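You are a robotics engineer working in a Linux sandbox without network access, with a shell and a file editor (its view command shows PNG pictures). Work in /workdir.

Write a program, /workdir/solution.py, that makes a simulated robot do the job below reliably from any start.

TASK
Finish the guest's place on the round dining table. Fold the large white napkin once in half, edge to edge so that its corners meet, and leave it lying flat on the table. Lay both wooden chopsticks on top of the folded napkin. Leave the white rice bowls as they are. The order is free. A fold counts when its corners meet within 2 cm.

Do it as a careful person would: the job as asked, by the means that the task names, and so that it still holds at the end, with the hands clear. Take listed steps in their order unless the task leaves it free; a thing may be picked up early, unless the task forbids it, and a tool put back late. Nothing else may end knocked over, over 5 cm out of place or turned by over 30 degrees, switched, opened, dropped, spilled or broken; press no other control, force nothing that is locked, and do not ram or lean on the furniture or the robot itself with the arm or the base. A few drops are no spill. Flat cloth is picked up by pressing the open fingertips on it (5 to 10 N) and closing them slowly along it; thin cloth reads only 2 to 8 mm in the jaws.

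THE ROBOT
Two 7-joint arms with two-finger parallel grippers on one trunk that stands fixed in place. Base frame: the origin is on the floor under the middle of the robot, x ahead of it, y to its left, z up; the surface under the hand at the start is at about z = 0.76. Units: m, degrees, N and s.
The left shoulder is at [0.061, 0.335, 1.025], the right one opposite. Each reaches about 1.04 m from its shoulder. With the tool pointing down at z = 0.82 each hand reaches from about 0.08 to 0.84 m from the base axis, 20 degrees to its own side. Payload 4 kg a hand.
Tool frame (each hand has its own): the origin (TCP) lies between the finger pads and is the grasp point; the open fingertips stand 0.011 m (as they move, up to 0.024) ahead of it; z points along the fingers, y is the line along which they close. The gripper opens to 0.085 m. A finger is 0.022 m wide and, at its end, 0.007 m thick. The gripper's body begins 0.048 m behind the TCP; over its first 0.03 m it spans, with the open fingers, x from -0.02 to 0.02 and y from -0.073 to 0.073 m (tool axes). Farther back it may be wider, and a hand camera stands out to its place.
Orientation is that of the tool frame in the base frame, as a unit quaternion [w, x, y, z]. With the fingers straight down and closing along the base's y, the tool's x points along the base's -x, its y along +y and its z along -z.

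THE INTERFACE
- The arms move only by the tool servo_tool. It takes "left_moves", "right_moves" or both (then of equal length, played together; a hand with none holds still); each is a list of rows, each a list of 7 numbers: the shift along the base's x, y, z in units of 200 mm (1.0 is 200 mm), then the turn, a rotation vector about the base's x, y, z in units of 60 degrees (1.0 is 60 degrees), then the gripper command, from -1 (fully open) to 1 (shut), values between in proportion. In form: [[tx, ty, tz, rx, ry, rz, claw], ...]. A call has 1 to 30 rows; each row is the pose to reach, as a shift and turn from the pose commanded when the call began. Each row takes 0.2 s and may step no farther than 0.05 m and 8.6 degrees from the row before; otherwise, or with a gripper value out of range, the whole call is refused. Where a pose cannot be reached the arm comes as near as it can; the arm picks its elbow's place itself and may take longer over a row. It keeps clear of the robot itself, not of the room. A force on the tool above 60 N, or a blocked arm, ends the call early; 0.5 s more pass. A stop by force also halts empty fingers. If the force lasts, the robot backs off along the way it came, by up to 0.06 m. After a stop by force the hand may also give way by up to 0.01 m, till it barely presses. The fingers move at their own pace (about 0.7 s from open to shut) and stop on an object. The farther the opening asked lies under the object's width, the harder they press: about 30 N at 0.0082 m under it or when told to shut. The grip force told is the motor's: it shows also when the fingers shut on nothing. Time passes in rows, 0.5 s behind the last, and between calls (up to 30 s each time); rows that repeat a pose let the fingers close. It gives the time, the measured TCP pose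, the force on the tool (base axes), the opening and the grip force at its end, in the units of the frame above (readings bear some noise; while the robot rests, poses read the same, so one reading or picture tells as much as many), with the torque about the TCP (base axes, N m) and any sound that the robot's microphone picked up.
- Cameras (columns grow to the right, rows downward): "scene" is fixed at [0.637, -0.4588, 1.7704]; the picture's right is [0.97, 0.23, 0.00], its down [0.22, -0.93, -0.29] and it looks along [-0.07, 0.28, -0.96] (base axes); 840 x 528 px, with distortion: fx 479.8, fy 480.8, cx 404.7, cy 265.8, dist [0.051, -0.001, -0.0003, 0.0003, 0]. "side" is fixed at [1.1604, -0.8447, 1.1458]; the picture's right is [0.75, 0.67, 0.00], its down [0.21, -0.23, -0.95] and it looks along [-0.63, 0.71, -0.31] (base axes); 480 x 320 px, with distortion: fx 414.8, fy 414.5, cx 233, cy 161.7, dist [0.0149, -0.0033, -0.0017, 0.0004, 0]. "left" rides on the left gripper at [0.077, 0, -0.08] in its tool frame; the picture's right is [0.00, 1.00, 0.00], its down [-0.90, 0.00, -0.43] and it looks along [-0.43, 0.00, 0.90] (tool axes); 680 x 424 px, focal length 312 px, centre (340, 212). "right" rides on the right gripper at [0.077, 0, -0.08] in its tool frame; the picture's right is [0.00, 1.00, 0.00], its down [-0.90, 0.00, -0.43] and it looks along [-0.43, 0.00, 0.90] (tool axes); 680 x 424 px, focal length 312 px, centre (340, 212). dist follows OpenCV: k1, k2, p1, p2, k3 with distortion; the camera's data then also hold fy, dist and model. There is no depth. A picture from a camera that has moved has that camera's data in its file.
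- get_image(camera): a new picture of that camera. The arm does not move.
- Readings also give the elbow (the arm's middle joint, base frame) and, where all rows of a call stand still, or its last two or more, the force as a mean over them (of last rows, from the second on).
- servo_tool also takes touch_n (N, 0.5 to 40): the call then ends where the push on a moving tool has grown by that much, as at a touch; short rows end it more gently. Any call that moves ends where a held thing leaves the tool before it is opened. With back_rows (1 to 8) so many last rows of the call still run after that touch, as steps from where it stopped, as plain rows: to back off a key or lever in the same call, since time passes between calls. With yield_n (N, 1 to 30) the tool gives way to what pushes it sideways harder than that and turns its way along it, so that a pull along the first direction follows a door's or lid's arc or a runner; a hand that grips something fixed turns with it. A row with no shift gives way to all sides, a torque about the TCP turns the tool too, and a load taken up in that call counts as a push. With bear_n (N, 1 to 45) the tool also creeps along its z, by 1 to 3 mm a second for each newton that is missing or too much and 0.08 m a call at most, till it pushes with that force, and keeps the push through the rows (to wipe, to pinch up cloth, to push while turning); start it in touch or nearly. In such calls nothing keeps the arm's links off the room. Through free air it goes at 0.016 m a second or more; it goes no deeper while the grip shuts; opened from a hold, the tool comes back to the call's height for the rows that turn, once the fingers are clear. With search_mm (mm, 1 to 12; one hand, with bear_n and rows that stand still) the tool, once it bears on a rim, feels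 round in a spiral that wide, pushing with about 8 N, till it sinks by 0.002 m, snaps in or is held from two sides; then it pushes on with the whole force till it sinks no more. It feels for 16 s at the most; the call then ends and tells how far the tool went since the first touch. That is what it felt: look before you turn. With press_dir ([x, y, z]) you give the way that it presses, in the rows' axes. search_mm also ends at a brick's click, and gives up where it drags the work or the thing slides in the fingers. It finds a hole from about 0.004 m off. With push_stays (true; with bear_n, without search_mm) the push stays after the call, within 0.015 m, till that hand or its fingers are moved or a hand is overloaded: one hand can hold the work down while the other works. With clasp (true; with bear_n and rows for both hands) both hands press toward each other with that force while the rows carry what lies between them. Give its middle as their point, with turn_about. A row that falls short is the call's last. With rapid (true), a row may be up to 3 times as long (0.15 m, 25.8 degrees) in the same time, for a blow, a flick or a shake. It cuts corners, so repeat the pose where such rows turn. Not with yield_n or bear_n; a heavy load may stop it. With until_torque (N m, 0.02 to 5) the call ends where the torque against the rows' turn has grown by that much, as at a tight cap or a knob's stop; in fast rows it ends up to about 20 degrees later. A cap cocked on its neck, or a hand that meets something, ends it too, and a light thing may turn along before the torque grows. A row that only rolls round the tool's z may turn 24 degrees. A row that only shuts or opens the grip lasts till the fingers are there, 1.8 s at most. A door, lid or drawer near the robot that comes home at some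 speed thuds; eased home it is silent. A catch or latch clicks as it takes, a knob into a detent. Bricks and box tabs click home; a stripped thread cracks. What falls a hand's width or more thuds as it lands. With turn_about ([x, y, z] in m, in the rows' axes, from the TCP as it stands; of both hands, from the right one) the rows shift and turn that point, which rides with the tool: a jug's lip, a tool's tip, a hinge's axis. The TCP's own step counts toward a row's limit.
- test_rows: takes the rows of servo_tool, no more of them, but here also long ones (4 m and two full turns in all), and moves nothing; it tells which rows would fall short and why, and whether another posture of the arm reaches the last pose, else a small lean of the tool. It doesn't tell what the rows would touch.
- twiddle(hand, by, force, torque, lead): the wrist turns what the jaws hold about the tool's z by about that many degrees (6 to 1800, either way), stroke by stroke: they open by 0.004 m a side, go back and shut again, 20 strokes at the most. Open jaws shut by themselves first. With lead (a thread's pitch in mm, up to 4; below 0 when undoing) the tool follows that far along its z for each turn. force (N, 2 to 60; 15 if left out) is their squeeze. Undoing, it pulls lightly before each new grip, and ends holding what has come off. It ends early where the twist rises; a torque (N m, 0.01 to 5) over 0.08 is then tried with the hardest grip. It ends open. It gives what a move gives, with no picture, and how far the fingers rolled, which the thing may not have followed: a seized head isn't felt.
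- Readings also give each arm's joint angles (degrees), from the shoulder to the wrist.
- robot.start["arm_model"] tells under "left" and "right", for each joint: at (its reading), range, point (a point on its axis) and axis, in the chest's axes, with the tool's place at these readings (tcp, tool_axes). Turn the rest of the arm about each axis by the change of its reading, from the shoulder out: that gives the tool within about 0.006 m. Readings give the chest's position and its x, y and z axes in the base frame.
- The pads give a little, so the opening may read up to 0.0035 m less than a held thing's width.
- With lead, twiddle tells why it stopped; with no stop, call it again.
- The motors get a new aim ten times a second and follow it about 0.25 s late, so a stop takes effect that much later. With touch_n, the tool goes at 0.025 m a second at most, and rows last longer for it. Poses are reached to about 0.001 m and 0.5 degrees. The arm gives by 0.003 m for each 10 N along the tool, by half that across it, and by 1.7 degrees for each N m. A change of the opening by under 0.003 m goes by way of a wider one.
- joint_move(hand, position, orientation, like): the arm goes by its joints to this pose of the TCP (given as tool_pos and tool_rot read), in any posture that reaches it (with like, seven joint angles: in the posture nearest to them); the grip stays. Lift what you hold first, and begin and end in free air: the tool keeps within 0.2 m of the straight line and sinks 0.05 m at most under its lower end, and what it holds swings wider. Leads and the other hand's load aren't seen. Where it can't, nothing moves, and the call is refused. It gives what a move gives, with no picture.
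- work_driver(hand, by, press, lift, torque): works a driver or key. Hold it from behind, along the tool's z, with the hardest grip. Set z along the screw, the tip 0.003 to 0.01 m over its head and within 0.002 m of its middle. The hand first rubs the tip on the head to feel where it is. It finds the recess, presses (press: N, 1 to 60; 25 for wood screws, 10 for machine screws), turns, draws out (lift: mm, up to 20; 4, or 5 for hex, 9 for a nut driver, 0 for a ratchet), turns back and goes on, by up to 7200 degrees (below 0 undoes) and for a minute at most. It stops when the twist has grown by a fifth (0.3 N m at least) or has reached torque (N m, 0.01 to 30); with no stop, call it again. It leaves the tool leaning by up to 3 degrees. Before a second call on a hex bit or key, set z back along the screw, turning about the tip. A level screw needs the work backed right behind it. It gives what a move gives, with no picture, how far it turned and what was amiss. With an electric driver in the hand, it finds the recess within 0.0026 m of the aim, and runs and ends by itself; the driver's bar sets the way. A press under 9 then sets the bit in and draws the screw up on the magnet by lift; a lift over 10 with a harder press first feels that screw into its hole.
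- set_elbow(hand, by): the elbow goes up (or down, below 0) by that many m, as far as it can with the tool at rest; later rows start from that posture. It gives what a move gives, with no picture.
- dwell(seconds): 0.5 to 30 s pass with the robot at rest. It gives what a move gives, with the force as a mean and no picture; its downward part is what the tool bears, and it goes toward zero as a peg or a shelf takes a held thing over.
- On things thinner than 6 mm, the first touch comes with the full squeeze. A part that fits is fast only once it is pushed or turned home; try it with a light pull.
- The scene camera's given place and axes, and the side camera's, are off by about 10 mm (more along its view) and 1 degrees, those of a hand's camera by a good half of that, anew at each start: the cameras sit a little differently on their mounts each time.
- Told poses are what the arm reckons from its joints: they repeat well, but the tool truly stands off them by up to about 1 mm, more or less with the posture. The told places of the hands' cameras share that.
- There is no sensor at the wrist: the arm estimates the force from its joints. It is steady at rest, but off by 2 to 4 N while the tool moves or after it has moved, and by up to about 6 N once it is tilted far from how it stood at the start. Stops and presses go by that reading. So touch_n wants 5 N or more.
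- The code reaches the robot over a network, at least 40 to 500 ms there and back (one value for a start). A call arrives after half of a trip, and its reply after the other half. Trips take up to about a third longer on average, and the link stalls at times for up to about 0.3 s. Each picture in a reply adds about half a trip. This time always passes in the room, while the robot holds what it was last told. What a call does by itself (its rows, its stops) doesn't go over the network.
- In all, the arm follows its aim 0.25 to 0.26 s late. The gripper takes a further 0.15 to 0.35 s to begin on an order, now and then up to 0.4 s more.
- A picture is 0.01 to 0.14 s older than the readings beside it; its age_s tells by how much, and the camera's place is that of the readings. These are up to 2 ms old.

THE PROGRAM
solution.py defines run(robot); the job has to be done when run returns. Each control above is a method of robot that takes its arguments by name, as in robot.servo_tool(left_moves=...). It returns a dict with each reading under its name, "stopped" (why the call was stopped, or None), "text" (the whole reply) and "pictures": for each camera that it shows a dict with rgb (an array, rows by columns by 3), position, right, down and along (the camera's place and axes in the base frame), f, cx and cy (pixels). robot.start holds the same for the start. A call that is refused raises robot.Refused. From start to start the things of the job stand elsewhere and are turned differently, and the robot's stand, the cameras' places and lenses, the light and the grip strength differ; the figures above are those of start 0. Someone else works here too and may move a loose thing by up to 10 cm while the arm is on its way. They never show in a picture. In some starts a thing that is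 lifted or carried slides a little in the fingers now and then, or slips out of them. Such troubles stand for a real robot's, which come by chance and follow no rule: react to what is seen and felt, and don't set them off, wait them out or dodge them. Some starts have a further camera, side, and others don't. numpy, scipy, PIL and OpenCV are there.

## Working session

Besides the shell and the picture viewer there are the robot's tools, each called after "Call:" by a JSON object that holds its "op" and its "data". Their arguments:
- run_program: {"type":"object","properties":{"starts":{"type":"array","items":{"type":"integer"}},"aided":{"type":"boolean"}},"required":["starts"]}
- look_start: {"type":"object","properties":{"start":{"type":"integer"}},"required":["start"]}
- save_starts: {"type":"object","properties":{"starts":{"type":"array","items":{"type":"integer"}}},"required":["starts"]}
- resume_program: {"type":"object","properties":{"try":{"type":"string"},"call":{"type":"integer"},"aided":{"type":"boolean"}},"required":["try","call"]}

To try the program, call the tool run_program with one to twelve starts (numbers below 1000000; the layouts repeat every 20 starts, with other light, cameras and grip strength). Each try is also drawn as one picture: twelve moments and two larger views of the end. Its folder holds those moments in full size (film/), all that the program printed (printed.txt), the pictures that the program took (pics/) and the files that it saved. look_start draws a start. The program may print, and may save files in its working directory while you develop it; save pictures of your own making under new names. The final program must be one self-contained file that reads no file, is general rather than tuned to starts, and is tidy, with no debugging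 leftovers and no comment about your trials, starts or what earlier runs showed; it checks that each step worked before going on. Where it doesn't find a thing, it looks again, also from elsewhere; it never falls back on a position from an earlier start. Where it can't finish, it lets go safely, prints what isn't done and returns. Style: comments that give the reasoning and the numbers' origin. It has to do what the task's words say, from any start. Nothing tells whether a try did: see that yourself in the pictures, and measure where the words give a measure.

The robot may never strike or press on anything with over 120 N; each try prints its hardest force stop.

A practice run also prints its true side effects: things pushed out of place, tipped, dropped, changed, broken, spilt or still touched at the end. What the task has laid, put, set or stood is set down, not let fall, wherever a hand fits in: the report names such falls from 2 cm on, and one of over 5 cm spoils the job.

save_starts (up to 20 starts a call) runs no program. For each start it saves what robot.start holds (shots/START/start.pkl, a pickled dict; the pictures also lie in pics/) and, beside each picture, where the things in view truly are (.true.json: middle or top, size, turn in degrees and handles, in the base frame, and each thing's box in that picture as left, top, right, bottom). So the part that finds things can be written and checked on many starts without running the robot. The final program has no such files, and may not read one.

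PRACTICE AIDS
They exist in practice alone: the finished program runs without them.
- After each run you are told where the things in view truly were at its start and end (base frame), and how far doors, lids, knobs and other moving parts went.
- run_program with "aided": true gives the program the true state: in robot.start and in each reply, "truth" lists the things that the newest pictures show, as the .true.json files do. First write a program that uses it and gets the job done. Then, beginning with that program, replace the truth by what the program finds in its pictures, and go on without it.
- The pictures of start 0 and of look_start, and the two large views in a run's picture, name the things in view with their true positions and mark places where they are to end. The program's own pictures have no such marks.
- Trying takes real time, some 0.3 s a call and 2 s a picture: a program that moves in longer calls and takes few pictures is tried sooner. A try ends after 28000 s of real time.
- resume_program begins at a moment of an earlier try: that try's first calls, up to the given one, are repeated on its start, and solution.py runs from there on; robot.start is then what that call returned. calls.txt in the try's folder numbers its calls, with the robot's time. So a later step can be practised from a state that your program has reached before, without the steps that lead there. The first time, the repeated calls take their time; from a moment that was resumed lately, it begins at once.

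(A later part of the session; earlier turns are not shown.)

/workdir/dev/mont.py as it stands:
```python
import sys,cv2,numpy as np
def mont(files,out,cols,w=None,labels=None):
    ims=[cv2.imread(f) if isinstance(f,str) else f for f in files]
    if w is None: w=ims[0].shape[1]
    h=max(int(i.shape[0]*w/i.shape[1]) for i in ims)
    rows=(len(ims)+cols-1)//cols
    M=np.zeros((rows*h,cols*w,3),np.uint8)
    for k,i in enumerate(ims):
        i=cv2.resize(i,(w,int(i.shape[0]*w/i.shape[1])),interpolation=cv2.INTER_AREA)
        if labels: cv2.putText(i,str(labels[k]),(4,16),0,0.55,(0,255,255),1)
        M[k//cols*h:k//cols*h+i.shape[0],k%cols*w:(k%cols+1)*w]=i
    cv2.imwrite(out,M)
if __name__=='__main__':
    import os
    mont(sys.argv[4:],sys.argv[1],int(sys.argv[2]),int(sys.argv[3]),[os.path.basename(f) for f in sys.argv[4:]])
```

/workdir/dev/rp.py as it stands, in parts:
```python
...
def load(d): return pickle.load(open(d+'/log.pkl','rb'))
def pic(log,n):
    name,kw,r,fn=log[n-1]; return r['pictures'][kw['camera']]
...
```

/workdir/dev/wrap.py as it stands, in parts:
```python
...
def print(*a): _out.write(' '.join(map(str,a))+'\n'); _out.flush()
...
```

```bash
cd /workdir/dev; cat > br.py <<'E'
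import sys,glob,re
for d in sorted(glob.glob(f'../runs/{sys.argv[1]}_start*'),key=lambda d:int(d.split('start')[1])):
    L=open(d+'/out.txt').read().splitlines(); out=[]; prev=None
    for l in L:
        m=re.match(r' *(\d+) (\S+)',l)
        if not m:
            out.append('\n    '+re.sub(r"np.float64|'left': |'right': ",'',re.sub(r'(\.\d{3})\d+',r'\1',l))[:110]+' '); continue
        f=m.group(2); k=None
        if f=='pinch_corners/look' and prev!=f: k='look'
        if f=='pinch_corners/move' and prev=='pinch_corners/grip' and 'g 0' not in l.split('|')[0][-8:] : k='w'+'/'.join(re.findall(r' w (\S+)',l))
        if f=='spread_out/move': k='SPREAD'+'/'.join(re.findall(r' w (\S+)',l))
        if f=='spread_out/travel': k='far:'
        if 'STOP' in l and 'changed by' not in l: k=(k or f)+' '+l[l.find('STOP'):][:60]
        if k: out.append(f'{m.group(1)}:{k} ')
        prev=f
    print('==',d[8:],''.join(out).replace('\n    note',''))
E
python3 br.py 014
```

```text
== 014_start0  ('left', 0, 2) 16:look 22:w1.5/1.5 32:look 
    gap False 0.273 {(0.275), (0.258)} {(0.276), (0.283)} 50:look 
    gap False 0.274 {(0.275), (0.258)} {(0.276), (0.283)} 68:look 
    Not done: the napkin was not found 
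== 014_start1  ('left', 0, 7) 16:look 22:w1.5/1.5 32:look 39:w1.9/0.0 42:look 
    Not done: the napkin was not found 
== 014_start2  ('left', 2, 1) 16:look 22:w1.8/1.8 36:look 42:pinch_corners/grip STOP stopped in row 4 (right hand): the held thing left the  43:w2.1/1.8 44:SPREAD2.1/1.8 47:SPREAD2.1/1.8 
    gap False 0.286 {(0.284), (0.259)} {(0.282), (0.282)} 61:look 66:w24.5/24.8 68:w2.4/2.1 69:SPREAD2.4/2.1 72:SPREAD2.4/2.1 
    gap False 0.292 {(0.287), (0.284)} {(0.282), (0.282)} 83:look 89:w1.8/2.1 
    gap True 0.008 {(0.145), (0.143)} {(0.282), (0.282)} 
    Done: the napkin is folded and both chopsticks lie on it. 
== 014_start3  ('right', 0, 2) 16:look 22:w1.6/1.6 32:look 
    Not done: the napkin was not found 
== 014_start4  ('right', 0, 7) 16:look 22:w1.1/1.4 32:look 39:w1.4/1.1 40:SPREAD1.4/1.1 43:SPREAD1.4/1.1 
    gap False 0.286 {(0.283), (0.284)} {(0.282), (0.283)} 54:look 59:pinch_corners/grip STOP stopped in row 2 (left hand): the held thing left the t 60:w1.4/0.0 63:look 68:w2.2 
    gap True 0.008 {(0.143), (0.142)} {(0.282), (0.283)} 
    Done: the napkin is folded and both chopsticks lie on it. 
== 014_start5  ('right', 2, 1) 16:look 22:w2.0/2.0 36:look 
    gap False 0.032 {(0.157), (0.142)} {(0.281), (0.282)} 45:look 
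    gap False 0.033 {(0.157), (0.142)} {(0.281), (0.282)} 54:look 59:w25.2/25.2 61:w1.6/2.0 62:SPREAD1.6/2.0 65:SPREAD1.6/2.0 
    gap False 0.225 {(0.253), (0.253)} {(0.281), (0.282)} 79:look 
    gap False 0.226 {(0.253), (0.253)} {(0.281), (0.282)} 89:look 
    gap False 0.225 {(0.253), (0.253)} {(0.281), (0.282)} 98:look 
    gap False 0.225 {(0.253), (0.253)} {(0.281), (0.282)} 
    Not done: the corners could not be brought together 
== 014_start6  ('left', 4, 0) 16:look 22:w1.7/1.7 40:look 
    gap False 0.005 {(0.134), (0.142)} {(0.288), (0.280)} 49:look 
    gap False 0.005 {(0.134), (0.143)} {(0.288), (0.280)} 58:look 
    gap False 0.005 {(0.134), (0.142)} {(0.288), (0.280)} 67:look 
    gap False 0.005 {(0.134), (0.142)} {(0.288), (0.280)} 76:look 
    gap False 0.005 {(0.134), (0.143)} {(0.288), (0.280)} 85:look 
    gap False 0.005 {(0.134), (0.142)} {(0.288), (0.280)} 
    Not done: the corners could not be brought together 
== 014_start7  ('right', 4, 0) 16:look 22:w1.2/1.6 40:look 
    gap False 0.015 {(0.149), (0.140)} {(0.283), (0.281)} 49:look 
    gap False 0.016 {(0.149), (0.140)} {(0.283), (0.281)} 58:look 
    gap False 0.016 {(0.149), (0.140)} {(0.283), (0.281)} 67:look 
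    gap False 0.015 {(0.149), (0.141)} {(0.283), (0.281)} 76:look 
    gap False 0.016 {(0.149), (0.140)} {(0.283), (0.281)} 85:look 
    gap False 0.015 {(0.149), (0.140)} {(0.283), (0.281)} 
    Not done: the corners could not be brought together 
== 014_start8  ('both', 1, 0) 16:look 22:w1.2/1.6 34:look 
    gap False 0.102 {(0.180), (0.192)} {(0.279), (0.282)} 43:look 
    gap False 0.103 {(0.180), (0.192)} {(0.279), (0.282)} 52:look 
    gap False 0.103 {(0.180), (0.193)} {(0.279), (0.282)} 61:look 66:w24.8/24.4 68:w1.6/1.6 69:SPREAD1.6/1.6 72:SPREAD1.6/1.6 
    gap False 0.287 {(0.279), (0.284)} {(0.279), (0.282)} 83:look 
    gap None 0.287 {(0.282), (0.284)} {(0.279), (0.282)} 89:look 95:w1.6/1.6 
    gap True 0.008 {(0.144), (0.144)} {(0.279), (0.282)} 
    Done: the napkin is folded and both chopsticks lie on it. 
== 014_start10  ('both', 0, 3) 16:look 22:w1.6/1.6 31:look 
    gap False 0.270 {(0.275), (0.277)} {(0.283), (0.283)} 37:look 
    gap None 0.272 {(0.275), (0.278)} {(0.283), (0.283)} 44:look 
    gap None 0.271 {(0.275), (0.277)} {(0.283), (0.283)} 51:look 
    gap None 0.270 {(0.275), (0.277)} {(0.283), (0.283)} 58:look 
    gap None 0.271 {(0.275), (0.277)} {(0.283), (0.283)} 65:look 
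    gap None 0.270 {(0.275), (0.277)} {(0.283), (0.283)} 
    Not done: the corners could not be brought together 
== 014_start11  ('left', 3, 0) 16:look 22:w1.7/1.7 37:look 
    gap False 0.018 {(0.134), (0.150)} {(0.278), (0.282)} 46:look 
    gap False 0.019 {(0.135), (0.150)} {(0.278), (0.282)} 55:look 
    gap False 0.019 {(0.135), (0.150)} {(0.278), (0.282)} 64:look 
    gap False 0.019 {(0.135), (0.151)} {(0.278), (0.282)} 73:look 
    gap False 0.018 {(0.135), (0.150)} {(0.278), (0.282)} 82:look 
    gap False 0.018 {(0.134), (0.150)} {(0.278), (0.282)} 
    Not done: the corners could not be brought together 
== 014_start12  ('right', 1, 0) 16:look 22:w2.1/1.6 35:look 42:w2.1/0.8 43:SPREAD2.1/0.8 46:SPREAD2.1/0.8 
    gap False 0.276 {(0.279), (0.277)} {(0.282), (0.281)} 57:look 63:w2.1/1.6 
    gap True 0.012 {(0.142), (0.145)} {(0.282), (0.281)} 
    Done: the napkin is folded and both chopsticks lie on it. 
```

```bash
cd /workdir/dev; python3 - <<'E'
import rp,cv2,numpy as np
from mont import mont
ims=[];lab=[]
for d,ns in (('014_start6',(38,40)),('014_start7',(40,41)),('014_start0',(32,33)),('014_start11',(37,)),('014_start10',(37,)),('014_start8',(83,))):
    st,log=rp.load('../runs/'+d)
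    for n in ns:
        if log[n-1][0]!='get_image': continue
        i=np.ascontiguousarray(rp.pic(log,n)['rgb'][...,::-1]); ims.append(cv2.convertScaleAbs(i,alpha=235/np.percentile(i,99.5))); lab.append(f"{d[4:]} {n} {log[n-1][1]['camera']}")
mont(ims,'m1.png',3,500,lab)
E
```

```text
(no output)
```

View /workdir/dev/m1.png

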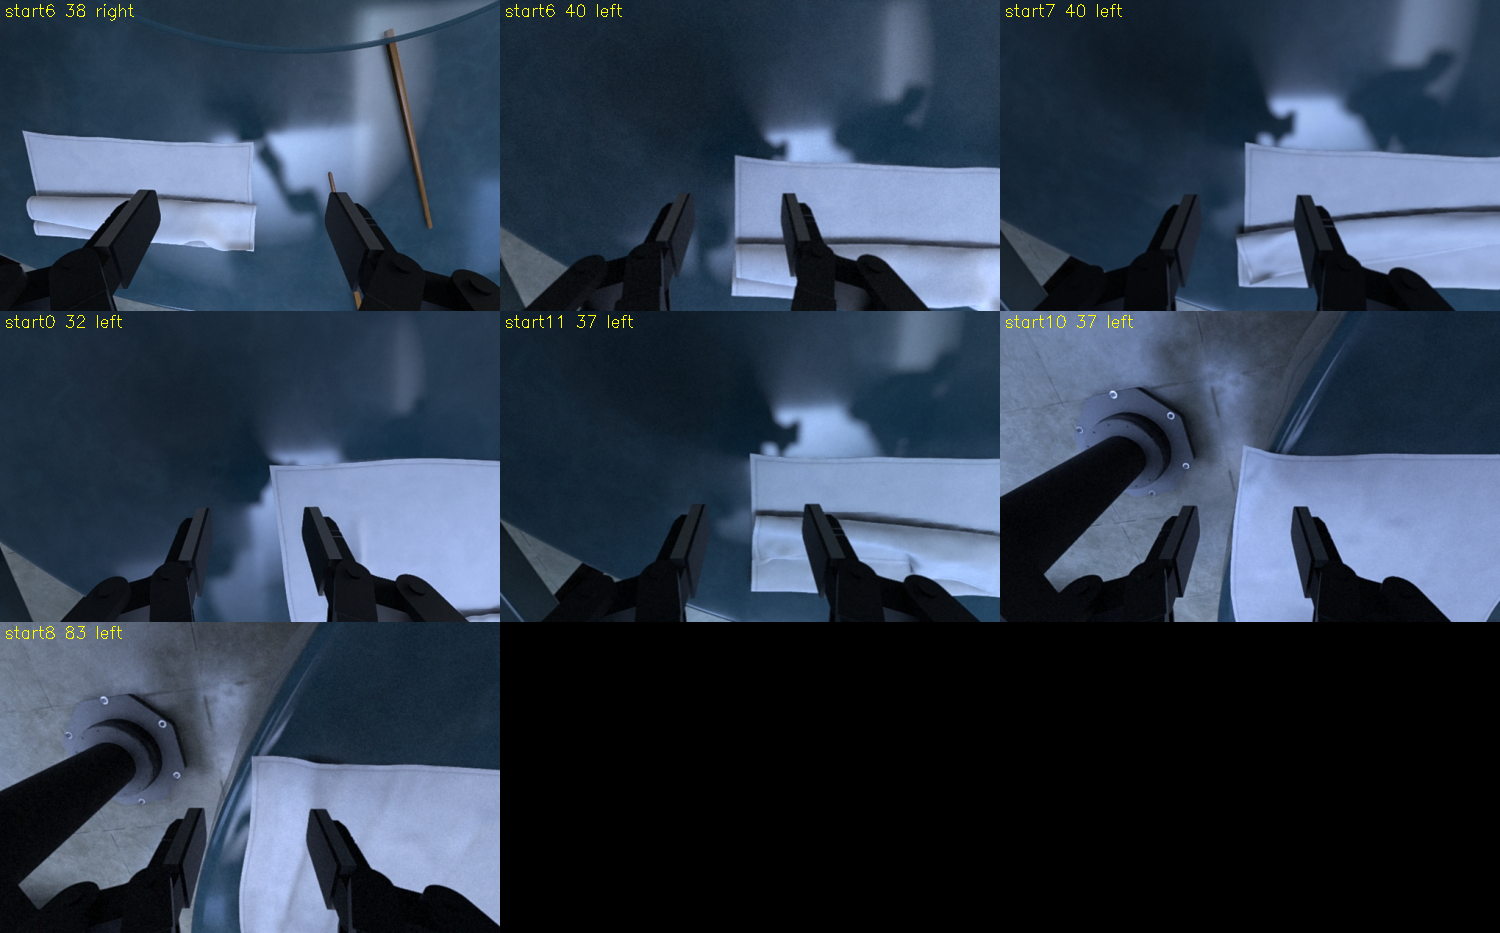

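View /workdir/runs/014_start1/film.png

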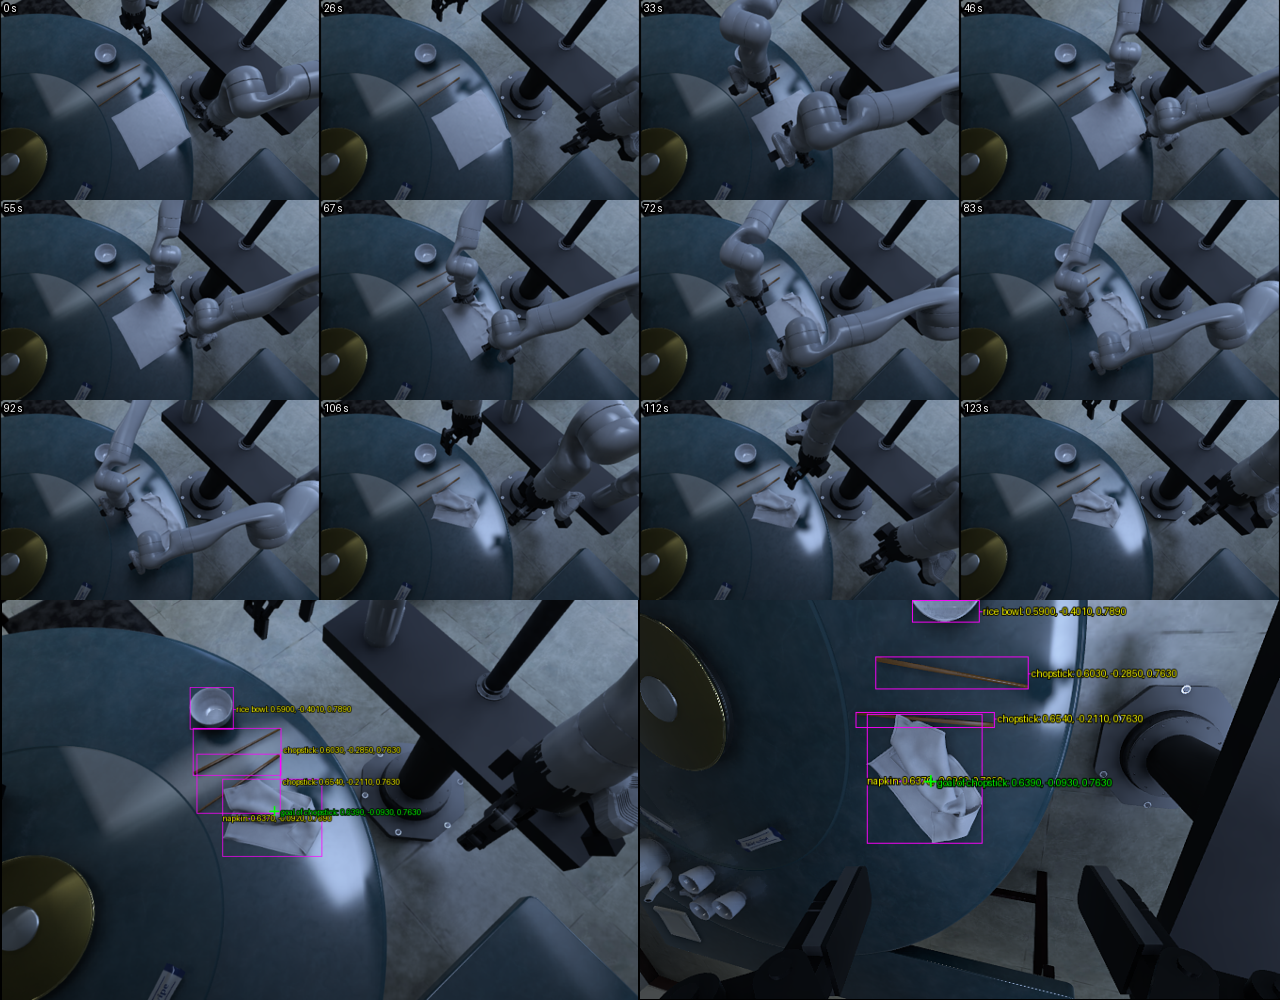

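```bash
cd /workdir/dev; sed -n '26,50p' ../runs/014_start1/out.txt | cut -c1-200; sed -n '56,72p' ../runs/014_start4/out.txt | cut -c1-200
```

```text
 25 let_go/move                       t 65 r [581.4, -89.0, 791.5] Fz 1 w 1.5 g 28
 26 let_go/grip                       t 67 l [620.0, 155.8, 840.3] Fz 1 w 23.9 g 0 r [581.5, -89.1, 792.0] Fz 1 w 23.6 g 0
 27 travel/move                       t 69 l [620.2, 155.7, 884.3] Fz -1 w 23.9 g 0 r [580.4, -90.0, 884.4] Fz 0 w 23.6 g 0
 28 travel/move                       t 72 l [746.1, 139.7, 934.1] Fz 1 w 85.3 g 0 r [709.2, -112.2, 934.7] Fz -1 w 84.9 g 0 | top 0.784 L [-135   53    4] R [-123   -1    0]
 29 follow_far_corners/look           left
 30 follow_far_corners/look           right
 31 travel/move                       t 75 l [739.0, 142.9, 844.1] Fz 2 w 50.5 g 0 r [698.7, -122.6, 843.6] Fz -0 w 49.9 g 0 | top 0.784 L [-135   53    4] R [-123   -1    0]
 32 pinch_corners/look                left
 33 pinch_corners/look                right
 34 travel/move                       t 78 l [727.0, 142.8, 804.0] Fz 2 w 24.5 g 0 r [688.4, -125.8, 804.0] Fz -1 w 23.9 g 0 | top 0.784 L [-135   53    4] R [-123   -1    0]
 35 pinch_corners/move                t 80 l [728.2, 142.0, 788.7] Fz -1 w 24.5 g 0 r [688.9, -125.9, 788.1] Fz 2 w 23.9 g 0 | top 0.784 L [-135   53    4] R [-123   -1    0]
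 36 pinch_corners/grip                t 82 l [728.7, 141.9, 784.9] Fz 8 w 24.5 g 0 r [689.6, -125.1, 784.8] Fz 7 w 23.9 g 0 | top 0.784 L [-136   53    4] R [-124   -1    0]
 37 pinch_corners/move                t 83 l [727.7, 131.6, 783.9] Fz 5 w 25.1 g 0 r [691.9, -115.1, 783.8] Fz 7 w 25.1 g 0 | top 0.784 L [-135   49    4] R [-124   -6    0]
 38 pinch_corners/grip                t 92 l [727.5, 129.6, 785.0] Fz 8 w 1.9 g 28 r [692.1, -112.0, 785.1] Fz 7 w 1.2 g 28 | top 0.783 L [-132   37   -1] R [-116  -13    1]
 39 pinch_corners/move                t 94 l [724.5, 132.0, 790.7] Fz -1 w 1.9 g 28 r [688.9, -115.1, 789.7] Fz 1 w 0.0 g 23 | top 0.782 L [-129   38   -8] R [-115   -4   -2]
 40 pinch_corners/grip                t 95 r [688.9, -115.2, 789.8] Fz 1 w 23.9 g 0 | top 0.782 L [-129   38   -8] R [-112  -12   -3]
 41 travel/move                       t 97 r [688.4, -123.7, 844.8] Fz -0 w 49.9 g 0 | top 0.826 L [-129   38   -8] R [-94 -11 -43]
 42 pinch_corners/look                right
 43 let_go/move                       t 99 l [724.6, 131.6, 791.1] Fz -0 w 1.9 g 28
 44 let_go/grip                       t 101 l [724.6, 131.6, 791.1] Fz 0 w 23.9 g 0
 45 travel/move                       t 103 l [723.2, 132.6, 883.5] Fz -1 w 23.9 g 0 r [689.2, -123.6, 884.5] Fz -0 w 49.9 g 0
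 46 travel/move                       t 106 l [544.6, 149.6, 1113.4] Fz 0 w 85.3 g 0 r [543.1, -150.1, 1112.9] Fz 1 w 84.9 g 0
 47 look_for_napkin/look              left
 48 look_for_napkin/look              right
 49 travel/move                       t 109 l [623.2, 119.6, 1083.9] Fz -1 w 85.3 g 0 r [624.1, -119.5, 1082.9] Fz -0 w 84.9 g 0
 58 pinch_corners/grip                t 108 l [582.7, 121.2, 784.9] Fz 6 w 24.5 g 0 r [552.6, -133.3, 785.0] Fz 7 w 24.5 g 0 | top 0.771 L [-287   -6    1] R [-275  -17    0]
 59 pinch_corners/grip                t 111 l [582.7, 120.3, 785.5] Fz 2 w 14.0 g 0 r [552.1, -131.4, 785.2] Fz -2 w 14.0 g 0 | top 0.769 L [-275    3   -2] R [-267  -14    0] STOP stopped in row 2 (l
 60 pinch_corners/move                t 112 l [581.2, 121.0, 796.0] Fz 2 w 1.4 g 42 r [551.8, -135.0, 795.2] Fz -3 w 0.0 g 32 | top 0.776 L [-275    5    9] R [-274  -13    0]
 61 pinch_corners/grip                t 114 r [551.6, -134.8, 795.4] Fz -2 w 24.1 g 0 | top 0.776 L [-275    5    9] R [-274  -13    0]
 62 travel/move                       t 115 r [553.2, -133.4, 844.7] Fz -2 w 50.0 g 0 | top 0.776 L [-275    5    9] R [-274  -13    0]
 63 pinch_corners/look                right
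 64 travel/move                       t 116 r [547.4, -130.7, 804.2] Fz 0 w 24.1 g 0 | top 0.776 L [-275    5    9] R [-274  -13    0]
 65 pinch_corners/move                t 118 r [547.7, -130.6, 789.0] Fz 2 w 24.1 g 0 | top 0.776 L [-275    5    9] R [-274  -13    0]
 66 pinch_corners/grip                t 119 r [548.3, -130.7, 784.9] Fz 7 w 24.1 g 0 | top 0.776 L [-275    5    9] R [-274  -13    0]
 67 pinch_corners/grip                t 127 r [548.3, -130.2, 785.3] Fz 7 w 2.2 g 18 | top 0.776 L [-274    0    9] R [-258   -6   -1]
 68 pinch_corners/move                t 128 r [546.1, -131.4, 791.7] Fz -2 w 2.2 g 18 | top 0.776 L [-274    0    9] R [-261   -8    6]
 69 carried/move                      t 130 l [638.8, 114.2, 900.1] Fz 1 w 1.4 g 42 r [604.3, -138.1, 900.3] Fz -0 w 2.2 g 18 | top 0.883 L [-161   -3  113] R [-147   -8  114]
 70 follow_far_corners/look           left
 71 follow_far_corners/look           right
 72 carried/move                      t 131 l [666.8, 84.8, 895.7] Fz -0 w 1.4 g 42 r [638.9, -140.1, 894.6] Fz 0 w 2.2 g 18 | top 0.877 L [-129   21  108] R [-113   -5  109]
 73 follow_far_corners/look           left
 74 follow_far_corners/look           right
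```

```bash
cd /workdir/dev; cat > spr.py <<'E'
import sys,glob,ends,rp
from mont import mont
ims=[];lab=[]
for d in sorted(glob.glob(f'../runs/{sys.argv[1]}_start*'),key=lambda d:int(d.split('start')[1])):
    st,log=rp.load(d); flag=False
    for i,(name,kw,r,fn) in enumerate(log):
        if fn[-2:]==['spread_out','move']: flag=True
        if flag and name=='get_image' and 'look_for_napkin' in fn:
            ims.append(ends.top(d,[i+1])); lab.append(d.split('_')[1]+f' {i+1}'); flag=False
mont(ims,'m1.png',min(5,len(ims)),300,lab)
E
python3 spr.py 014; grep -h "spread_out/move" ../runs/014_start{2,5}/out.txt | cut -c1-220
```

```text
 44 spread_out/move                   t 100 l [567.7, 154.8, 995.5] Fz 1 w 2.1 g 28 r [533.8, -75.4, 995.7] Fz 0 w 1.8 g 27 | top 0.98 L [ -63  -19 -225] R [ -21  -17 -202]
 47 spread_out/move                   t 105 l [789.8, 127.7, 796.8] Fz 0 w 2.1 g 28 r [755.5, -113.6, 795.3] Fz 1 w 1.8 g 28 | top 0.783 L [-286  -16  -12] R [-233  -15   -3]
 69 spread_out/move                   t 149 l [513.7, 162.3, 1051.1] Fz 1 w 2.4 g 3 r [477.9, -68.3, 1049.3] Fz 2 w 2.1 g 5 | top 1.035 L [  -3  -36 -232] R [  -7   -9 -239]
 72 spread_out/move                   t 154 l [789.0, 127.3, 795.0] Fz 1 w 2.4 g 2 r [755.3, -113.1, 795.5] Fz -0 w 2.1 g 6 | top 0.78 L [-283  -26   -7] R [-272  -13  -10]
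 62 spread_out/move                   t 131 l [568.4, 106.3, 994.0] Fz 1 w 1.6 g 34 r [532.8, -125.3, 996.2] Fz -0 w 2.0 g 5 | top 0.978 L [ -39  -14 -208] R [ -53  -11 -197]
 65 spread_out/move                   t 136 l [788.4, 77.4, 794.9] Fz 0 w 1.6 g 34 r [755.9, -163.8, 795.4] Fz -1 w 2.0 g 5 | top 0.784 L [-235    0  -13] R [-233  -12   -3]
```

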